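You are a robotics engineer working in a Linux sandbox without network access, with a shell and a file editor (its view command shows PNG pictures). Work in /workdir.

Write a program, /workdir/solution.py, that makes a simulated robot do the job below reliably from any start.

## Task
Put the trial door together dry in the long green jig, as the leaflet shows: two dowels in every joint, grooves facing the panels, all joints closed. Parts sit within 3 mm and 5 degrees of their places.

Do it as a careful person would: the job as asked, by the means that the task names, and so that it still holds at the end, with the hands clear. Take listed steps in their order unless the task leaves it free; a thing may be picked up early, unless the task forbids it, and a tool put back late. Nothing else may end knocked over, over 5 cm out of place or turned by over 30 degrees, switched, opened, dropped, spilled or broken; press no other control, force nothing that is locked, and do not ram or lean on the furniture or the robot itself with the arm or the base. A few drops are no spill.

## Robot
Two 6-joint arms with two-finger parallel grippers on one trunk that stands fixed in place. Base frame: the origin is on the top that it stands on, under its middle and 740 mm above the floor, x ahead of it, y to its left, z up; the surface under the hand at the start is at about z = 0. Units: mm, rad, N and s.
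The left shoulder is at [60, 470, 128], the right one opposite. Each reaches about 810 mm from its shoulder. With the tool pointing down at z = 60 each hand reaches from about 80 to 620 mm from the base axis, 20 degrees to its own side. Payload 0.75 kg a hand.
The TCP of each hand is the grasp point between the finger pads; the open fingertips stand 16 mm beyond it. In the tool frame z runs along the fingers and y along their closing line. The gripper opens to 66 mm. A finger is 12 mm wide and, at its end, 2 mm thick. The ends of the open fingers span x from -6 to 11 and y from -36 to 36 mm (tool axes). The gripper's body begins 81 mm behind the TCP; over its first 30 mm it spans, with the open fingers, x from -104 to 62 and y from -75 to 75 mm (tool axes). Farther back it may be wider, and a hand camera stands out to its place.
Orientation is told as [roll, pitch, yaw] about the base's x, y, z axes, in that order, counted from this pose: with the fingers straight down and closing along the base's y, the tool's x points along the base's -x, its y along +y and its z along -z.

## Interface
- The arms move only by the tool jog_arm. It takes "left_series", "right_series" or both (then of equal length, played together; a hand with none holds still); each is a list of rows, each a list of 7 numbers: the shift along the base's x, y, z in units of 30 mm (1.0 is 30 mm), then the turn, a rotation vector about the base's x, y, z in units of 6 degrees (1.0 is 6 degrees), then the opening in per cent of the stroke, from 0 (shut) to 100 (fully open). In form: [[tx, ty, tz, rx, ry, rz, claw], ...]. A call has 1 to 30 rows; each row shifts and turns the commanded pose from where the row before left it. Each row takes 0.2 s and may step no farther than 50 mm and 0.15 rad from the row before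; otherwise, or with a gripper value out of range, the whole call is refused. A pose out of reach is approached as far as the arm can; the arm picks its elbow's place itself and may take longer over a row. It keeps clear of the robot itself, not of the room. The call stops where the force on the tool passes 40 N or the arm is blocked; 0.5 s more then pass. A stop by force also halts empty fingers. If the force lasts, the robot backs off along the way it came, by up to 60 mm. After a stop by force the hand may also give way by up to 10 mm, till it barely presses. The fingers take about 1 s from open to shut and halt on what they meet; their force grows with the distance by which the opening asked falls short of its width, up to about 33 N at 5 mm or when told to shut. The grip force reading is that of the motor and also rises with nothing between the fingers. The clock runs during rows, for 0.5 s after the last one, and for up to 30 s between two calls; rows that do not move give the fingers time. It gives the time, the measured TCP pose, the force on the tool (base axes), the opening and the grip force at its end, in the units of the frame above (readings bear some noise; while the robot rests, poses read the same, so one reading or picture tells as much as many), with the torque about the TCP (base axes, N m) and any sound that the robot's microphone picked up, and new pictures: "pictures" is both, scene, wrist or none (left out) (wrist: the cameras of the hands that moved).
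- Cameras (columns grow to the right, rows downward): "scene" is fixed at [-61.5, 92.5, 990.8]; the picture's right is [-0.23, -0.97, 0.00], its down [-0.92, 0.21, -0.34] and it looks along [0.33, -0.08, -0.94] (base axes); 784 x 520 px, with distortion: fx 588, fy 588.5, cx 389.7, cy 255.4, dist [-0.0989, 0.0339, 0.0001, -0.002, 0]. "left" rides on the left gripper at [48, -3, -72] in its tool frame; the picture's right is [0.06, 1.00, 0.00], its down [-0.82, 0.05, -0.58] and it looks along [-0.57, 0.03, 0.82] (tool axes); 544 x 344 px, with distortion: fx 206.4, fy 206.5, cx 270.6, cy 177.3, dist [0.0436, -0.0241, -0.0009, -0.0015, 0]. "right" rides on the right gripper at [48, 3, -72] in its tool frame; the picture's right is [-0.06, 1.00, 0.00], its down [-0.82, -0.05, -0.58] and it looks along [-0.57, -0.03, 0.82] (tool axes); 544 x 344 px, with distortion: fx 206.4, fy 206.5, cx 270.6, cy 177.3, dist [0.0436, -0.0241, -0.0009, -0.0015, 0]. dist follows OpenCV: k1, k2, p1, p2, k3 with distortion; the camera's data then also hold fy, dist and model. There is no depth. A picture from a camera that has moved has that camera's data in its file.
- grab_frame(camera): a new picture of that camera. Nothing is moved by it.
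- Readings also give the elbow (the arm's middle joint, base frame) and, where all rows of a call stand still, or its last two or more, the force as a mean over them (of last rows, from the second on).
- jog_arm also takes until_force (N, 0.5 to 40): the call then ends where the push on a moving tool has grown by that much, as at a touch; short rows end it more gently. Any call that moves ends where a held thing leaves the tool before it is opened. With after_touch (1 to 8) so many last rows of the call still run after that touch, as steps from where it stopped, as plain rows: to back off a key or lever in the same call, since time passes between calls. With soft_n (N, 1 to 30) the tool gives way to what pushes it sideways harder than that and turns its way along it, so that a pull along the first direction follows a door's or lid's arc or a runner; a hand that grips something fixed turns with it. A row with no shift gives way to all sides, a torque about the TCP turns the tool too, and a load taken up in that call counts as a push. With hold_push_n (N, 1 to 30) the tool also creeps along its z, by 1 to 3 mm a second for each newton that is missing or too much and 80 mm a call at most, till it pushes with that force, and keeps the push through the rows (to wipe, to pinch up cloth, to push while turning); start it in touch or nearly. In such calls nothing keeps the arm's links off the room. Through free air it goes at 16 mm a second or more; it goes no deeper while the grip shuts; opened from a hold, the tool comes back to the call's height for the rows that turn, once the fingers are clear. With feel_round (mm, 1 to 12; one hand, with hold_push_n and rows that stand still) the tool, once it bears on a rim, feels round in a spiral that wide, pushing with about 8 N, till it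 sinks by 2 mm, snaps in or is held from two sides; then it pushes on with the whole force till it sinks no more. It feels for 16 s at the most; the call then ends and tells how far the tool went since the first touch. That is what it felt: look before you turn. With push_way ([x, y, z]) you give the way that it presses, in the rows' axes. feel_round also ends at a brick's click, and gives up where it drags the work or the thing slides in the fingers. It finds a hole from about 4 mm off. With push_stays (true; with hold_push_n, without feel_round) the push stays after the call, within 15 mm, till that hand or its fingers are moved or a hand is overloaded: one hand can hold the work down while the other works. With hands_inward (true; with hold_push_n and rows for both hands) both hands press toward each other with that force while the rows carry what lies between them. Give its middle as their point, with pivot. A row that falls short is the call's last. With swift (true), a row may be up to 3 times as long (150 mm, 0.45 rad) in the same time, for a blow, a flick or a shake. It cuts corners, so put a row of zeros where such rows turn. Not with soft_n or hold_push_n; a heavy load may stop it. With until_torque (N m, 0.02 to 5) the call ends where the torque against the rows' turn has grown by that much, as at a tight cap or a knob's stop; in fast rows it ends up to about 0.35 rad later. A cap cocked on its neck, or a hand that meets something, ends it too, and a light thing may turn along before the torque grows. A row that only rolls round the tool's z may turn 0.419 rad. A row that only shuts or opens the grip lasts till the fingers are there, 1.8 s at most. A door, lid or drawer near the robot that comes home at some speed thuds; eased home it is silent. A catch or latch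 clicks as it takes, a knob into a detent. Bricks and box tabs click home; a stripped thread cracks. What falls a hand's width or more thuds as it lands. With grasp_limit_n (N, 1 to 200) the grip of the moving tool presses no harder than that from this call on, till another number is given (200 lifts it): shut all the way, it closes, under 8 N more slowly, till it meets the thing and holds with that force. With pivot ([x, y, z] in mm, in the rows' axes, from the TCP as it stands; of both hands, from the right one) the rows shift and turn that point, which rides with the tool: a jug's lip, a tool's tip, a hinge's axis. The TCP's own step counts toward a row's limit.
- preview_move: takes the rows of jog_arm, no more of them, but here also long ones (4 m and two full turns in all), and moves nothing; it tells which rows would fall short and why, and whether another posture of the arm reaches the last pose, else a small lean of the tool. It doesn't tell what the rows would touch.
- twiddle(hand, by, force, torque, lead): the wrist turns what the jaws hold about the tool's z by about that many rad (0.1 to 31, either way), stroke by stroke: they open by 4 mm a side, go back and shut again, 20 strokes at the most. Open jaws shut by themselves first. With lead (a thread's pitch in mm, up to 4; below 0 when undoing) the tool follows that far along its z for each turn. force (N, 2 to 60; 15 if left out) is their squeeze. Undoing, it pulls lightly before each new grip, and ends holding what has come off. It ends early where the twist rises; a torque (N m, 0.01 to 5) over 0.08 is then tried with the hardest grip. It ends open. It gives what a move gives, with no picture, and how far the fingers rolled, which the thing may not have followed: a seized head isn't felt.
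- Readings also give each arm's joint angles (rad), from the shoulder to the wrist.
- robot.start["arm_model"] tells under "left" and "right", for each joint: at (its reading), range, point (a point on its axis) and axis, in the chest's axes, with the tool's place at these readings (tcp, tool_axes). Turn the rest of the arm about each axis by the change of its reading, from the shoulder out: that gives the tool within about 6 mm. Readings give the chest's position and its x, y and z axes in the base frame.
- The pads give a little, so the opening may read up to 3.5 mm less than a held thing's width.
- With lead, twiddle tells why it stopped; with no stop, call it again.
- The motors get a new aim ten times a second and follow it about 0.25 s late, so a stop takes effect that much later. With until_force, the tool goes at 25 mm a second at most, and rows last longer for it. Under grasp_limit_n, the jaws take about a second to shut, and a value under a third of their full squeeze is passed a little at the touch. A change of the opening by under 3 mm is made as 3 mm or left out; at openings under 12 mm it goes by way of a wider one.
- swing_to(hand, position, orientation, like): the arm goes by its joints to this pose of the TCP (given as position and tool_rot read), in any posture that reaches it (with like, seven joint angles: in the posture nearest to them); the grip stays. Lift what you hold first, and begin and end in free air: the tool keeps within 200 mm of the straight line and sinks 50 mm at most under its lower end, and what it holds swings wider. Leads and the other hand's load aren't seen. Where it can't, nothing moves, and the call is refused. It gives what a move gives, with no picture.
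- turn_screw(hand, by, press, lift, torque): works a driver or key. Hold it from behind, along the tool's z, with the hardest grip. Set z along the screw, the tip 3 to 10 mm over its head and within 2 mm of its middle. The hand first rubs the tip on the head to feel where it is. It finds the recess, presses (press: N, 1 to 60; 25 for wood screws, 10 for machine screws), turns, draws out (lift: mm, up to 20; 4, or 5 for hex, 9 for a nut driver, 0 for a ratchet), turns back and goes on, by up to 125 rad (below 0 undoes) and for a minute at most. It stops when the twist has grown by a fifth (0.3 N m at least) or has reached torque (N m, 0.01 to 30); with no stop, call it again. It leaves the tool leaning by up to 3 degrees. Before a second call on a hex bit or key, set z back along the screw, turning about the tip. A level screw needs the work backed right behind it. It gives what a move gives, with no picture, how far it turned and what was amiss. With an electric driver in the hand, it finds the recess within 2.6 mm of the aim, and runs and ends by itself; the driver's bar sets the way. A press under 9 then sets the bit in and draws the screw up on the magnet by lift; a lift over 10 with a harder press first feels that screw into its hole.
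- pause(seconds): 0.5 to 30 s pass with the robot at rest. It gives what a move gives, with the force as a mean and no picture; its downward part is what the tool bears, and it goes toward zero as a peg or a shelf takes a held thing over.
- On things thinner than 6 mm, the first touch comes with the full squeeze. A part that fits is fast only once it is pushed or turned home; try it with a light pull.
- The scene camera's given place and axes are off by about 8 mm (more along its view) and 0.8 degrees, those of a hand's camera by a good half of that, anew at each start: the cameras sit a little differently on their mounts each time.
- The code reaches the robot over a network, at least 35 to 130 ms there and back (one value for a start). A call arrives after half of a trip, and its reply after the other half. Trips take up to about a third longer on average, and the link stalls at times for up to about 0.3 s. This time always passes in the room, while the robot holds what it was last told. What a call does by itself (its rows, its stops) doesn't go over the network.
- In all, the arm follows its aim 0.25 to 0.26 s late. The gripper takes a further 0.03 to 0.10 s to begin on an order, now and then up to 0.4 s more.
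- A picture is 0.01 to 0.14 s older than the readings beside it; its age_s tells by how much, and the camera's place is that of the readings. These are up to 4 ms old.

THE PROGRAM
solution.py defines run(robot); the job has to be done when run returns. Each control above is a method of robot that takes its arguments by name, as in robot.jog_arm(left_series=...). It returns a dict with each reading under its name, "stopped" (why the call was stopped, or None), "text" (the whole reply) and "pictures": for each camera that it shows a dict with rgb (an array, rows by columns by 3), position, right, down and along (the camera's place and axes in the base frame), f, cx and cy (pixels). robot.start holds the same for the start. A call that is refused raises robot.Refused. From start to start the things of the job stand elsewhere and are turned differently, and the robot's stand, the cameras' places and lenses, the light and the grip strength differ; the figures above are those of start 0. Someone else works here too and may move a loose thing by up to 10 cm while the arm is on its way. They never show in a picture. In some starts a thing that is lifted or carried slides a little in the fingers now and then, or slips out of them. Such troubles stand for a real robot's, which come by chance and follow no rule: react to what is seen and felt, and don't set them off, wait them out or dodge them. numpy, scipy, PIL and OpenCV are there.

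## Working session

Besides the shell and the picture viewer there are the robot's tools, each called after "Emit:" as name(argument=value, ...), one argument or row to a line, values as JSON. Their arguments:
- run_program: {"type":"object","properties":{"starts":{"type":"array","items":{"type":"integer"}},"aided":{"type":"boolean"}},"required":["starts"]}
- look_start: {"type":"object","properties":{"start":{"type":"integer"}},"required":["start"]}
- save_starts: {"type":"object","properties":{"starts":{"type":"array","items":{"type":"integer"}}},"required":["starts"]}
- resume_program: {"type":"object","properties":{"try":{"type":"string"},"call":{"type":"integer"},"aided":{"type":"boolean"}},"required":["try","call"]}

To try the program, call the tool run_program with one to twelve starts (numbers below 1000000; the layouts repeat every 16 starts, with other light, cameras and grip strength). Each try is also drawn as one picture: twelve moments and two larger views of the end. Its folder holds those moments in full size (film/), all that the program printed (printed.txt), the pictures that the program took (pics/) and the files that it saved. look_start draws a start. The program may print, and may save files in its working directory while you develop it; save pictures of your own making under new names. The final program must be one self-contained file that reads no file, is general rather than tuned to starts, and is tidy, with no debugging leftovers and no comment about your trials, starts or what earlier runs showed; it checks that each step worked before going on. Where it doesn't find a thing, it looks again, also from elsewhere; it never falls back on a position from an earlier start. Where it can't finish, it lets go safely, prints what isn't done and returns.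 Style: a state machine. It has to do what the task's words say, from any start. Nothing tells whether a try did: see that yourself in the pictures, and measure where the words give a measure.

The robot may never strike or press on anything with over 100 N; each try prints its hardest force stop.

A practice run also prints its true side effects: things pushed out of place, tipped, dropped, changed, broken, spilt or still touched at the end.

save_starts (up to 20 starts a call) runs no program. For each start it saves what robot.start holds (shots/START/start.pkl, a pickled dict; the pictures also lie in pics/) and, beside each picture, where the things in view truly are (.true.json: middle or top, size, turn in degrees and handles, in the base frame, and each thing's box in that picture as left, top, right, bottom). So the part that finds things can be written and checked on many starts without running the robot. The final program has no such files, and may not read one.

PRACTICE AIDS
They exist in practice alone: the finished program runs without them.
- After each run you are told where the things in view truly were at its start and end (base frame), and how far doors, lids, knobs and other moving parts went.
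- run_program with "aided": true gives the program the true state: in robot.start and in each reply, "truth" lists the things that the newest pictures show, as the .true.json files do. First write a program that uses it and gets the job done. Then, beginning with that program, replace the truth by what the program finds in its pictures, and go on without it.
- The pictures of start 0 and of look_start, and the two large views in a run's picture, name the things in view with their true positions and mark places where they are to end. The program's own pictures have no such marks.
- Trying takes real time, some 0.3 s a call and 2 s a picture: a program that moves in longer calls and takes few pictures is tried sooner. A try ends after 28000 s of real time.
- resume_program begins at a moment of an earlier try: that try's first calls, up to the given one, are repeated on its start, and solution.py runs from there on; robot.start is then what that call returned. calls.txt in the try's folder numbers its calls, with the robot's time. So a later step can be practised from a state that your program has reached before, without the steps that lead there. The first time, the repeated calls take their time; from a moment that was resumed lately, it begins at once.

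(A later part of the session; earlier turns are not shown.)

```bash
cd /workdir && cat src/f_*.py
```

```text
# ----------------------------------------------------------------------------------- the job

HOME = {hand: pose((340, 460 * side, 300), pointing(-45 * side)) for hand, side in SIDE.items()}

# Where the left hand looks round from, counted from the jig's middle, with heading and tilt.  The right mirrors it.
OUTLOOKS = (((-40, 170, 260), 0, 0), ((60, 290, 290), -90, 0), ((-10, 170, 270), 50, 0), ((-80, 130, 140), 0, 20),
            ((-30, 150, 120), -70, 0), ((0, 170, 200), -90, 30), ((110, 190, 260), -20, 0))


class Piece:
    """A place in the door: what goes there, on which piece it sits and where, and which hand puts it there."""

    def __init__(self, name, shape, hand, support, seat, sideways=False):
        self.name, self.shape, self.hand, self.support, self.seat = name, shape, hand, support, seat
        self.sideways = sideways  # it is first slid to the right, so that a groove takes a panel's edge
        self.body, self.done = None, False
        self.entry = {LOWER_RAIL: JIG_TOP - JIG_FLOOR, PANEL: GROOVE_DEEP, UPPER_RAIL: DOWEL_LONG - UPRIGHT_BORE,
                      DOWEL: support and support.shape.size[2] - seat[2, 3]}.get(shape, DOWEL_LONG - RAIL_BORE)


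def leaflet(jig, middle_hand):
    """The pieces in the leaflet's order.  Uprights and panels, whose order is free, go from right to left."""
    rail = Piece("bottom rail", LOWER_RAIL, "left", jig, pose(JIG_FLOOR * Z))
    groove = RAIL_HIGH - GROOVE_DEEP
    filling = [Piece("right stile", STILE, "left", rail, pose((0, JOINTS[2], RAIL_HIGH))),
               Piece("right panel", PANEL, "right", rail, pose((0, JOINTS[2] / 2, groove)), True),
               Piece("muntin", MUNTIN, "left", rail, pose((0, JOINTS[1], RAIL_HIGH)), True),
               Piece("left panel", PANEL, "left", rail, pose((0, JOINTS[0] / 2, groove)), True),
               Piece("left stile", STILE, "left", rail, pose((0, JOINTS[0], RAIL_HIGH)) @ HALF_TURN, True)]
    lower, upper = [], []
    for upright, hand in zip(filling[::-2], ("left", middle_hand, "right")):
        for y in sorted(HOLES, reverse=hand == "right"):
            bore = pose(upright.seat[:3, 3] + y * Y)
            lower.append(Piece("dowel under the " + upright.name, DOWEL, hand, rail, raised(bore, -RAIL_BORE)))
            upper.append(Piece("dowel in the " + upright.name, DOWEL, hand, upright,
                               inv(upright.seat) @ raised(bore, UPRIGHT_LONG - UPRIGHT_BORE)))
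    top = Piece("top rail", UPPER_RAIL, "right", rail, pose((RAIL_HIGH + UPRIGHT_LONG) * Z))
    return [rail, *lower, *filling, *upper, top]


class Job:
    """The state machine.  Each state is a method that returns the name of the next one."""

    def __init__(self, robot):
        self.rig = Rig(robot)
        self.world = self.rig.world
        self.state, self.pieces, self.watched = "survey", [], {}
        self.jig = self.rack = self.piece = self.part = self.hand = self.grip = None

    def run(self):
        while self.state:
            save(self, '%s %s t=%.0f' % (self.state, self.piece and self.piece.name, self.rig.reply['time_s']))
            self.state = getattr(self, self.state)()

    # -- looking

    def look(self, cameras, *bodies):
        """Takes pictures and fits the fixed things and these bodies.  Tells the share found of the last one."""
        found = []
        for camera in cameras:
            picture = self.rig.picture(camera)
            fits = [self.world.observe(picture, body) for body in dict.fromkeys((self.jig, self.rack, *bodies))]
            found.append(fits[-1])
            log('  look', camera, ' '.join('%.2f/%d' % x for x in fits)); save(self)
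        shares, counts = np.array(found).T
        return shares @ counts / max(counts.sum(), 1)

    def watch(self, hand, target, other_poses):
        """Puts a hand's camera where it sees a point from the front, out of the other arm's way."""
        world, side = self.world, SIDE[hand]
        space = Space(self.rig, hand, other_poses=[world.tool(OTHER[hand]), *other_poses], opening=66.0)
        last, there = self.watched.get(hand, (np.inf, None))
        if norm(target - last) < 30 and span(world.tool(hand), there) < 15 and space.room(there) > 10:
            return
        views = product((180, 210, 250, 300, 360), (45, 33, 57, 22, 70, 12), (72, 60, 82, 48), (12, 34))
        for distance, swing, slant, dip in sorted(views, key=lambda v: v[0] + 2 * abs(v[1] - 45) + 2 * abs(v[2] - 72)):
            heading = (swing - 90) * side
            sight, axes = pointing(heading, slant)[:, 2] * distance, pointing(heading, slant - dip)
            T = pose(target - sight - axes @ world.mount[hand].value[:3, 3], axes)
            if space.room(T, 5) > 20 and world.cast(target - sight, sight[None])[0][0] > 1 - 45 / distance:
                log('  watch', hand, distance, swing, slant, dip)
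                self.rig.arms[hand].opening, self.watched[hand] = 66.0, (target, T)
                return self.rig.travel(hand, T)
        raise Trouble("there is no place to watch from")

    def make_way(self, hand, poses):
        """Sends the other arm home if it is in the way of these poses."""
        other = OTHER[hand]
        if Space(self.rig, other, floor=0.0, ignore=self.world.bodies, other_poses=poses).room(self.world.tool(other)) < 15:
            self.rig.travel(other, HOME[other])

    # -- the piece in hand

    def seat(self, piece=None):
        piece = piece or self.piece
        return self.world.place(piece.support.body) @ piece.seat

    def hover(self, gap):
        """The part's pose at a gap from where it first meets the door."""
        piece = self.piece
        if not piece.sideways:
            return self.seat() @ pose((piece.entry + gap) * Z)
        return self.seat() @ pose((0, gap + 4, 25)) @ turn(2.5 * DEG * X, self.lip())

    def lip(self):
        """The point of the part that first meets the door."""
        if not self.piece.sideways:
            return 0 * Z
        return np.array([0, -self.piece.shape.size[1] / 2, UPRIGHT_LONG - 22])

    def neighbours(self):
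        """The seated bodies round the present piece's place, from the bottom up."""
        y = self.seat()[1, 3]
        near = [p.body for p in self.pieces if p.done and p is not self.piece and
                abs(self.seat(p)[1, 3] - y) < (p.shape.size[1] + self.piece.shape.size[1]) / 2 + 20]
        return [b for b in near if b.shape is not DOWEL or self.piece.shape is not DOWEL]

    def miss(self, goal, point):
        """By how much a point of the part, and its axes, are off a pose, in the jig's axes."""
        off = difference(self.world.place(self.part) @ pose(point), goal @ pose(point))
        return (off.reshape(2, 3) @ self.world.place(self.jig)[:3, :3]).ravel()

    def bring(self, *places, **options):
        self.rig.go(self.hand, *(place @ inv(self.part.place.value) for place in places), **options)

    def look_at_load(self, cameras, slack=1.0):
        if abs(self.rig.width(self.hand) - self.part.shape.size[0] + 1) > 2.2:
            raise Trouble("the part has left the hand")
        pinch = apply(inv(self.part.place.value), FINGERTIP - 4 * Z)
        self.world.loosen(self.part, np.multiply(slack, (0.02, 0.1, 0.1, 0.003, 0.001, 0.0005)), pinch)
        if self.pieces[0].done:
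            self.world.loosen(self.pieces[0].body, np.multiply(slack, (0.03, 0.1, 0.02, 1e-4, 0.001, 1e-4)), 15 * Z)
        return self.look(cameras, *self.neighbours(), self.part)

    def choose_grip(self, hand, sources, places, other_poses=()):
        """A pose of the tool in the part's axes that suits one of its sources and all of its later places."""
        shape, side = self.piece.shape, SIDE[hand]
        spaces = [Space(self.rig, hand, 5.0, [self.part], others, shape.size[0] + 16)
                  for others in ([HOME[OTHER[hand]]], other_poses or [HOME[OTHER[hand]]])]
        facing = pose(rotation=places[-1][:3, :3].T @ self.world.place(self.jig)[:3, :3])
        facing = HALF_TURN if facing[0, 0] < 0 else np.eye(4)
        depths = {DOWEL: (9,), LOWER_RAIL: (13,)}.get(shape, (20, 12))
        offsets = [y for y in (0, 5, -5, 15, 30, 45) if abs(y) < max(shape.size[1] / 2 - 12, 1)]
        best, least = None, np.inf
        for depth, offset, tilt in product(depths, offsets, range(0, 65, 5)):
            cost = tilt + abs(offset) - depth
            tip = pose((0, offset * side, shape.size[2] - depth), pointing(-90 * side, tilt))
            grip = facing @ tip @ pose(-FINGERTIP + 3 * np.tan(tilt * DEG) * X * (shape is not DOWEL) * 0)
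            outside = np.abs(apply(grip, HAND_BALLS[:, :3]) - shape.limits.mean(0)) - shape.size / 2
            if cost >= least or (norm(np.maximum(outside, 0), axis=1) < HAND_BALLS[:, 3] + 3).any():
                continue
            later = min(spaces[1].room(place @ grip, 7) for place in places)
            for source in sources:
                room = min(later, *(spaces[0].room(raised(source @ grip, up), 4) for up in (0, 25, 50)))
                if room > -3 and cost + 4 * max(5 - room, 0) < least:
                    best, least = (source, grip), cost + 4 * max(5 - room, 0)
                    log('  grip', hand, depth, offset, tilt, round(room, 1))
        if best is None:
            raise Trouble("there is no way to grip the part")
        return best

    # -- states

    def survey(self):
        rig, world = self.rig, self.world
        for hand in SIDE:
            if world.tool(hand)[2, 3] < 280:
                rig.play({hand: [raised(rig.arms[hand].aim, up) for up in (20, 40, 60)]})
            rig.swing(hand, pose((400, 470 * SIDE[hand], 300), pointing(0)) if hand == "left" else pose((330, -560, 300), pointing(0)))
        pictures = [rig.picture("scene")]
        self.jig, self.rack = (find_standing(world, pictures, shape, 1, spread=(10, 30, 1.5, 0.002, 0.002, 0.05))[0]
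                               for shape in (JIG, RACK))
        for body in (self.jig, self.rack):
            if world.place(body)[0, 0] < 0:
                world.turn_about(body)
        middle = world.place(self.jig)[:3, 3] * (1, 1, 0)
        for place, heading, tilt in OUTLOOKS:
            rig.move({hand: [pose(middle + np.multiply(place, (1, side, 1)), pointing(heading * side, tilt))]
                      for hand, side in SIDE.items()})
            for hand in SIDE:
                pictures.append(rig.picture(hand))
                if len(pictures) <= 3:
                    world.see_fingers(pictures[-1])
                    world.mask(pictures[-1])
                fits = [world.observe(pictures[-1], body) for body in (self.jig, self.rack)]
                log('  look', hand, ' '.join('%.2f/%d' % x for x in fits))
        pictures = [world.mask(pictures[i]) for i in (3, 4, 5, 6, 1, 2, 13, 14, 9, 10)]
        rails = find_standing(world, pictures, UPPER_RAIL, 2, 2, 22)
        uprights = find_standing(world, pictures, ANY_UPRIGHT, 3, 6, 36)
        panels = find_standing(world, pictures, PANEL, 2, 6, 36, (4, 4, 3, 0.01, 0.02, 0.04))
        floor = RAIL_HIGH - GROOVE_DEEP
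        bores = [min(shade(world, pictures, rail, [(0, y + d, floor) for d in HOLES], [(0, y, floor)]) for y in JOINTS)
                 for rail in rails]
        rails[int(np.argmin(bores))].shape = LOWER_RAIL
        ends = np.array([[shade(world, pictures, body, [(0, y, UPRIGHT_LONG)], [(0, 0, UPRIGHT_LONG)])
                          for y in (18, -18)] for body in uprights])
        log('bores', bores, 'ends', ends.tolist())
        for body, (ahead, behind) in zip(uprights, ends):
            body.shape = MUNTIN if max(ahead, behind) == ends.max(1).min() else STILE
            if behind < ahead:
                world.turn_about(body)
        rig.take(rig.reply)
        log('jig', fmt(world.place(self.jig)), [world.errors[h][0].value / DEG for h in SIDE])
        log('\n'.join('%s %s' % (b.shape.size, fmt(inv(world.place(self.jig)) @ world.place(b))) for b in world.bodies[1:]))
        for y in (np.arange(12) - 5.5) * RACK_PITCH:
            world.add(DOWEL, pose((0, y, RACK_FLOOR)), (0.1, 0.1, 0.3, 0.005, 0.005, 1e-4), self.rack)
        jig = Piece("jig", JIG, None, None, np.eye(4))
        jig.body = self.jig
        self.pieces = leaflet(jig, "left" if middle[1] > 0 else "right")
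        return "choose"

    def choose(self):
        """Picks the next piece, a part for it, and the way to grip that part."""
        world = self.world
        self.piece = piece = next((p for p in self.pieces if not p.done), None)
        if piece is None:
            return "finish"
        spare = [b for b in world.bodies if b.shape is piece.shape and b.bearer in (None, self.rack)]
        self.part = max(spare, key=lambda b: world.place(b)[:3, 1] @ self.seat()[:3, 1] if piece.shape is STILE else
                        world.place(b)[1, 3] * (SIDE[piece.hand] if piece.shape is DOWEL else 1))
        source, places = world.place(self.part), [self.hover(18), self.seat()]
        sources = [source] + [source @ HALF_TURN] * (piece.shape is not STILE)
        try:
            self.hand, self.meeting = piece.hand, None
            source, self.grip = self.choose_grip(self.hand, sources, places)
        except Trouble:
            place = pose((-110, 20 - self.seat()[1, 3], 15)) @ self.seat()
            self.hand, self.meeting = OTHER[piece.hand], self.choose_grip(piece.hand, [place], places)
            source, self.grip = self.choose_grip(self.hand, sources, [place],
                                                 [raised(place @ self.meeting[1], up) for up in (0, 40)])
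        if source is not sources[0]:
            world.turn_about(self.part)
        return "reach"

    def reach(self):
        """Brings the open hand over the part and looks at it from close by."""
        rig, world, hand, part = self.rig, self.world, self.hand, self.part
        self.make_way(hand, [raised(world.place(part) @ self.grip, up) for up in (0, 60)] + [self.hover(18) @ self.grip])
        rig.arms[hand].opening = part.shape.size[0] + 16
        rig.travel(hand, raised(world.place(part) @ self.grip, 45))
        if part.bearer is None:
            world.loosen(part, (1, 1, 0.3, 0.002, 0.004, 0.005))
        self.look([hand], part)
        return "grasp"

    def close_on(self, hand, grip):
        rig, world, part = self.rig, self.world, self.part
        for _ in range(3):
            rig.go(hand, world.place(part) @ grip, step=8)
            off = difference(world.tool(hand), world.place(part) @ grip)[:3]
            log('  grasp off', off)
            if norm(off) < 1.6:
                break
        place = inv(world.tool(hand)) @ world.place(part)
        rig.jaws(hand, 0.0)
        log('  width', rig.width(hand), rig.reply[hand + '_gripper_force'], fmt(place))
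        if abs(rig.width(hand) - part.shape.size[0] + 1) > 2.2:
            raise Trouble("the fingers did not close on the part")
        place = inv(world.tool(hand)) @ world.place(part)
        pinch = apply(inv(place), FINGERTIP - 4 * Z) * (0, 1, 1)
        place = turn(np.cross(place[:3, 0], Y * np.sign(place[1, 0])), apply(place, pinch)) @ place
        place[1, 3] -= apply(place, pinch)[1]
        world.put(part, hand, place, (0.3, 0.4, 0.4, 0.01, 0.01, 0.008), pinch)

    def grasp(self):
        rig, world, hand = self.rig, self.world, self.hand
        self.close_on(hand, self.grip)
        start = world.tool(hand)
        rig.go(hand, raised(start, 36), step=6)
        log('  lifted', fd(difference(world.tool(hand), start)), rig.force(hand))
        rig.go(hand, raised(start, 55))
        self.look_at_load([hand], 4)
        log('  held', fd(difference(self.grip @ self.part.place.value, np.eye(4))))
        return "hand_over" if self.meeting else "carry"

    def hand_over(self):
        rig, world, giver, taker = self.rig, self.world, self.hand, OTHER[self.hand]
        place, grip = self.meeting
        self.make_way(giver, [place @ self.grip])
        rig.travel(giver, place @ inv(self.part.place.value))
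        self.watch(taker, apply(place, self.part.shape.size[2] * 0.8 * Z), [])
        self.look_at_load([taker, giver], 4)
        rig.arms[taker].opening = self.part.shape.size[0] + 16
        rig.travel(taker, raised(world.place(self.part) @ grip, 40))
        self.look_at_load([taker])
        self.close_on(taker, grip)
        self.hand, self.grip, self.meeting = taker, grip, None
        rig.jaws(giver, self.part.shape.size[0] + 24)
        rig.go(giver, world.tool(giver) @ pose(-45 * Z), step=12)
        return "carry"

    def carry(self):
        hold = inv(self.part.place.value)
        poses = [self.hover(18) @ hold, self.seat() @ hold]
        self.make_way(self.hand, poses)
        self.rig.travel(self.hand, poses[0])
        self.watch(OTHER[self.hand], apply(self.hover(0), self.lip() * (1, 1, 0.4)), poses)
        self.look_at_load([OTHER[self.hand], self.hand], 4)
        log('  held', fd(difference(self.grip @ self.part.place.value, np.eye(4))))
        return "align"

    def settle(self, goal, point, limits):
        """Moves the part till it is seen within limits of a pose, which is reckoned anew after each look."""
        for attempt in range(7):
            self.bring(goal(), step=4)
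            self.look_at_load([OTHER[self.hand], self.hand])
            off = self.miss(goal(), point)
            log('  align', fd(off))
            if (np.abs(off) < np.multiply(limits, 1 + 0.15 * attempt)).all():
                return
        raise Trouble("the part cannot be brought into line")

    def align(self):
        size = self.piece.shape.size
        self.settle(lambda: self.hover(3), self.lip(),
                    (0.45, 1.5 if self.piece.sideways else 0.6, 2.5, 5 / size[1], 4 / size[2], 1.6 / size[1]))
        return "slide" if self.piece.sideways else "lower"

    def slide(self):
        """Slides the part's upper end onto its neighbour, then swings the lower end in."""
        self.bring(self.hover(-4), step=1.5)
        log('  slid', fd(self.miss(self.hover(-4), self.lip())), self.rig.force(self.hand))
        self.look_at_load([OTHER[self.hand], self.hand], 3)
        log('  slid', fd(self.miss(self.hover(-4), self.lip())))
        self.bring(self.seat() @ pose(24 * Z), step=1.5)
        self.look_at_load([OTHER[self.hand], self.hand], 3)
        log('  swung', fd(self.miss(self.seat() @ pose(24 * Z), 0 * Z)), self.rig.force(self.hand))
        self.settle(lambda: self.seat() @ pose(23 * Z), 0 * Z, (1.0, 0.7, 2.5, 0.01, 0.02, 0.03))
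        return "lower"

    def lower(self):
        """Lowers the part onto its seat, pushing harder as long as it makes no way."""
        push, height = 0.0, self.miss(self.seat(), 0 * Z)[2]
        while push <= 16:
            self.bring(self.seat() @ pose(max(height - 5, -1) * Z), step=2, push=-push * Z)
            before, height = height, self.miss(self.seat(), 0 * Z)[2]
            log('  lower', push, fd(self.miss(self.seat(), 0 * Z)), self.rig.force(self.hand))
            push += 4 * (before - height < 2.5)
            if push > 8 and height > self.piece.entry - 3:
                self.look_at_load([OTHER[self.hand], self.hand], 3)
                raise Trouble("the part does not go in")
        self.look_at_load([OTHER[self.hand], self.hand], 5)
        log('  lowered', fd(self.miss(self.seat(), 0 * Z)))
        return "release"

    def release(self):
        rig, world, hand, piece = self.rig, self.world, self.hand, self.piece
        height = max(self.miss(self.seat(), 0 * Z)[2], 0)
        rig.go(hand, world.tool(hand), push=0 * Z)
        log('  eased', fd(self.miss(self.seat(), 0 * Z)), rig.force(hand))
        rig.jaws(hand, piece.shape.size[0] + 14)
        log('  opened', fd(self.miss(self.seat(), 0 * Z)), rig.force(hand))
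        world.put(self.part, piece.support.body, piece.seat @ pose(height * Z), (0.2, 0.2 if piece.shape in (DOWEL, STILE, MUNTIN) else 0.8, 1.5, 0.004, 0.006, 0.002))
        rig.go(hand, raised(world.tool(hand), 40), step=10)
        piece.body = self.part
        self.look([OTHER[hand], hand], *self.neighbours(), self.part)
        log('  RESULT', piece.name, fd(self.miss(self.seat(), 0 * Z)))
        piece.done = True
        return "choose"

    def finish(self):
        for hand in SIDE:
            self.rig.travel(hand, HOME[hand])


def run(robot):
    Job(robot).run()
```

```bash
cd /workdir && cat dev/mk.py dev/go.py dev/rec.py dev/lg dev/sh.py dev/dbg.py
```

```text
"""mk.py script [try call]: builds solution.py from src, the recorder and a dev script."""
import sys,glob,pickle,base64
s=''.join(open(f).read() for f in sorted(glob.glob('/workdir/src/[a-z]_*.py')))
if len(sys.argv)>1:
    s+=open('/workdir/dev/rec.py').read()+open(sys.argv[1]).read()
if len(sys.argv)>2:
    ck=pickle.load(open(f'/workdir/runs/{sys.argv[2]}/ck.pkl','rb'))[1]; n=int(sys.argv[3])
    s+='\nRESUME=(%d,%r)\n'%(n,base64.b64encode(ck[n]))
open('/workdir/solution.py','w').write(s); compile(s,'solution','exec')
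@recorded
def run(robot):
    if 'RESUME' in globals():
        job=resume(robot)
        if 'time_s' in robot.start: job.rig.take(robot.start)
    else: job=Job(robot)
    try: job.run()
    finally:
        print('state',job.state,job.piece and job.piece.name,'done',sum(p.done for p in job.pieces))


import pickle, time, traceback, io, base64, zlib
np.set_printoptions(precision=2,suppress=True,linewidth=200)
_LOG=open('log.txt','w')
_REC=[]
_BASE=[0]
def ncall(): return _BASE[0]+len(_REC)-1
def log(*a): print('[%d]'%ncall(),*a,file=_LOG,flush=True)
def fmt(T): return '%s %s'%(np.round(T[:3,3],1),np.round(Rotation.from_matrix(T[:3,:3]).as_euler('xyz',degrees=True),2))
def fd(d): return np.round(np.r_[d[:3],d[3:]/DEG],2)
def extra(t): return [l for l in t.split('\n') if not l.startswith(('left_','right_','chest','time_s')) and 'joints allow' not in l]
class Recorder:
    def __init__(s,robot): s._r=robot; s.start=robot.start; s.Refused=robot.Refused; _REC.append(('start',{},robot.start))
    def __getattr__(s,n):
        def f(**k):
            r=getattr(s._r,n)(**k); _REC.append((n,k,r))
            if r.get('stopped'): log('STOP',r['stopped'][:150])
            return r
        return f
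class _P(pickle.Pickler):
    def persistent_id(s,o):
        if isinstance(o,Recorder): return 'ROBOT'
        if isinstance(o,Shape) or (isinstance(o,type) and o.__module__==Shape.__module__):
            return next(k for k,v in globals().items() if v is o)
def dumps(o):
    b=io.BytesIO(); _P(b).dump(o); return zlib.compress(b.getvalue(),1)
_CK={}
def save(o,name=''):
    _CK[ncall()]=dumps(o); log('CHECKPOINT',name)
def resume(robot):
    class U(pickle.Unpickler):
        def persistent_load(s,k): return robot if k=='ROBOT' else globals()[k]
    _BASE[0]=RESUME[0]
    return U(io.BytesIO(zlib.decompress(base64.b64decode(RESUME[1])))).load()
def _pack():
    out=[]
    for n,k,r in _REC:
        r=dict(r); r['pictures']={c:dict(p,rgb=cv2.imencode('.png',np.ascontiguousarray(p['rgb']))[1]) for c,p in (r.get('pictures') or {}).items()}
        out.append((n,k,r))
    pickle.dump(out,open('rec.pkl','wb')); pickle.dump((_BASE[0],_CK),open('ck.pkl','wb'))
def recorded(main):
    def run(robot):
        t0=time.time()
        try: main(Recorder(robot))
        except Exception: log(traceback.format_exc()); print(traceback.format_exc()[-300:])
        log('real',time.time()-t0); _pack()
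    return run
#!/bin/bash
grep -v 'CHECKPOINT $' /workdir/runs/$1*/log.txt | sed 's/np.float64//g' | cut -c1-${3:-220} | tail -n +${2:-1}
"""sh.py run cols scale call... : overlays of the world as it stood after each picture (call suffixed r = raw)"""
exec(open('/workdir/dev/dbg.py').read()); exec(open('/workdir/dev/x0.py').read())
r=Run(sys.argv[1]); ims=[]; sc=float(sys.argv[3])
for a in sys.argv[4:]:
    a,*c=a.split(':'); n=int(a.rstrip('r')); p=r.pic(n)
    if a.endswith('r'): im=cv2.resize(p.rgb,None,fx=sc,fy=sc,interpolation=cv2.INTER_CUBIC)
    else:
        s=r.state(n); w=getattr(s,'w',None) or s.world; w.mask(p); im=overlay(w,p,sc)
    if c: c=list(map(int,c[0].split(','))); im=crop(im,c[:2],c[2:],sc)
    ims.append(label(im,n))
sheet(ims,int(sys.argv[2]))
import sys,pickle,glob,time
exec(''.join(open(f).read() for f in sorted(glob.glob('/workdir/src/[a-z]_*.py'))))
np.set_printoptions(precision=2,suppress=True,linewidth=200)
def toolof(d,h): return pose(d[h+'_position'],Rotation.from_euler('xyz',d[h+'_tool_rot']).as_matrix()@TOOL_DOWN)
def picof(d,c):
    return Picture(c,d['pictures'][c],d)
def worldof(d):
    return World(picof(d,'scene').told,{h:inv(toolof(d,h))@picof(d,h).told for h in SIDE},{h:read_posture(d,h) for h in SIDE})
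def sheet(ims,c,name='/workdir/pics/a.png'):
    H=max(i.shape[0] for i in ims);W=max(i.shape[1] for i in ims)
    ims=[cv2.copyMakeBorder(i,0,H-i.shape[0],0,W-i.shape[1],0) for i in ims]
    while len(ims)%c: ims.append(ims[0]*0)
    cv2.imwrite(name,np.vstack([np.hstack(ims[i:i+c]) for i in range(0,len(ims),c)])[:,:,::-1])
def overlay(w,p,sc=2,bodies=None):
    im=p.rgb.copy(); im[~p.free]=im[~p.free]//2+np.uint8([0,0,60])
    im=cv2.resize(im,None,fx=sc,fy=sc,interpolation=cv2.INTER_CUBIC)
    for b in bodies or w.bodies:
        P=w.outline(p,b)[0]; q=np.round((p.pixels(apply(w.view(p,b)[0],P))+.5)*sc-.5).astype(int); im[q[:,1],q[:,0]]=(255,0,255)
    return im
def loadrec(run):
    R=pickle.load(open(f'/workdir/runs/{run}/rec.pkl','rb')); out=[]; last=None
    for n,k,r in R:
        if 'time_s' in r: last=r
        d=dict(last); d.update(call=n,args=k,text=r['text'],pictures={c:dict(p,rgb=cv2.imdecode(p['rgb'],1)) for c,p in r['pictures'].items()}); out.append(d)
    return out
def extra(t): return [l for l in t.split('\n') if not l.startswith(('left_','right_','chest','time_s')) and 'joints allow' not in l]
import io,zlib
def fmt(T): return '%s %s'%(np.round(T[:3,3],1),np.round(Rotation.from_matrix(T[:3,:3]).as_euler('xyz',degrees=True),2))
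def fd(d): return np.round(np.r_[d[:3],d[3:]/DEG],2)
class Run:
    """A recorded try: r[call] is the reply, r.pic(call) the picture, r.state(call) the last checkpoint up to that call."""
    def __init__(s,name):
        s.R=pickle.load(open(f'/workdir/runs/{name}/rec.pkl','rb')); s.base,s.ck=pickle.load(open(f'/workdir/runs/{name}/ck.pkl','rb'))
    def __getitem__(s,n):
        i=n-s.base; c,k,r=s.R[i]; last=next(x[2] for x in s.R[i::-1] if 'time_s' in x[2])
        return dict(last,call=c,args=k,text=r['text'],pictures={c:dict(p,rgb=cv2.imdecode(p['rgb'],1)) for c,p in r['pictures'].items()})
    def pics(s,a=0,b=10**6): return [i+s.base for i,x in enumerate(s.R) if x[0]=='grab_frame' and a<=i+s.base<=b]
    def pic(s,n,w=None):
        d=s[n]; p=picof(d,list(d['pictures'])[0]); return w.mask(p) if w else p
    def state(s,n):
        class U(pickle.Unpickler):
            def persistent_load(s,k): return None if k=='ROBOT' else globals()[k]
        return U(io.BytesIO(zlib.decompress(s.ck[max([k for k in s.ck if k<=n] or [min(s.ck)])]))).load()
def crop(im,c,half,sc=1):
    c=(np.array(c)*sc).astype(int); h=(np.array(half)*sc).astype(int)
    im=cv2.copyMakeBorder(im,h[1],h[1],h[0],h[0],0); c=np.clip(c,0,np.array(im.shape[1::-1])-2*h)
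    return im[c[1]:c[1]+2*h[1],c[0]:c[0]+2*h[0]]
def label(im,t):
    im=np.ascontiguousarray(im); cv2.putText(im,str(t),(3,14),0,.5,(0,255,255),1); return im
```

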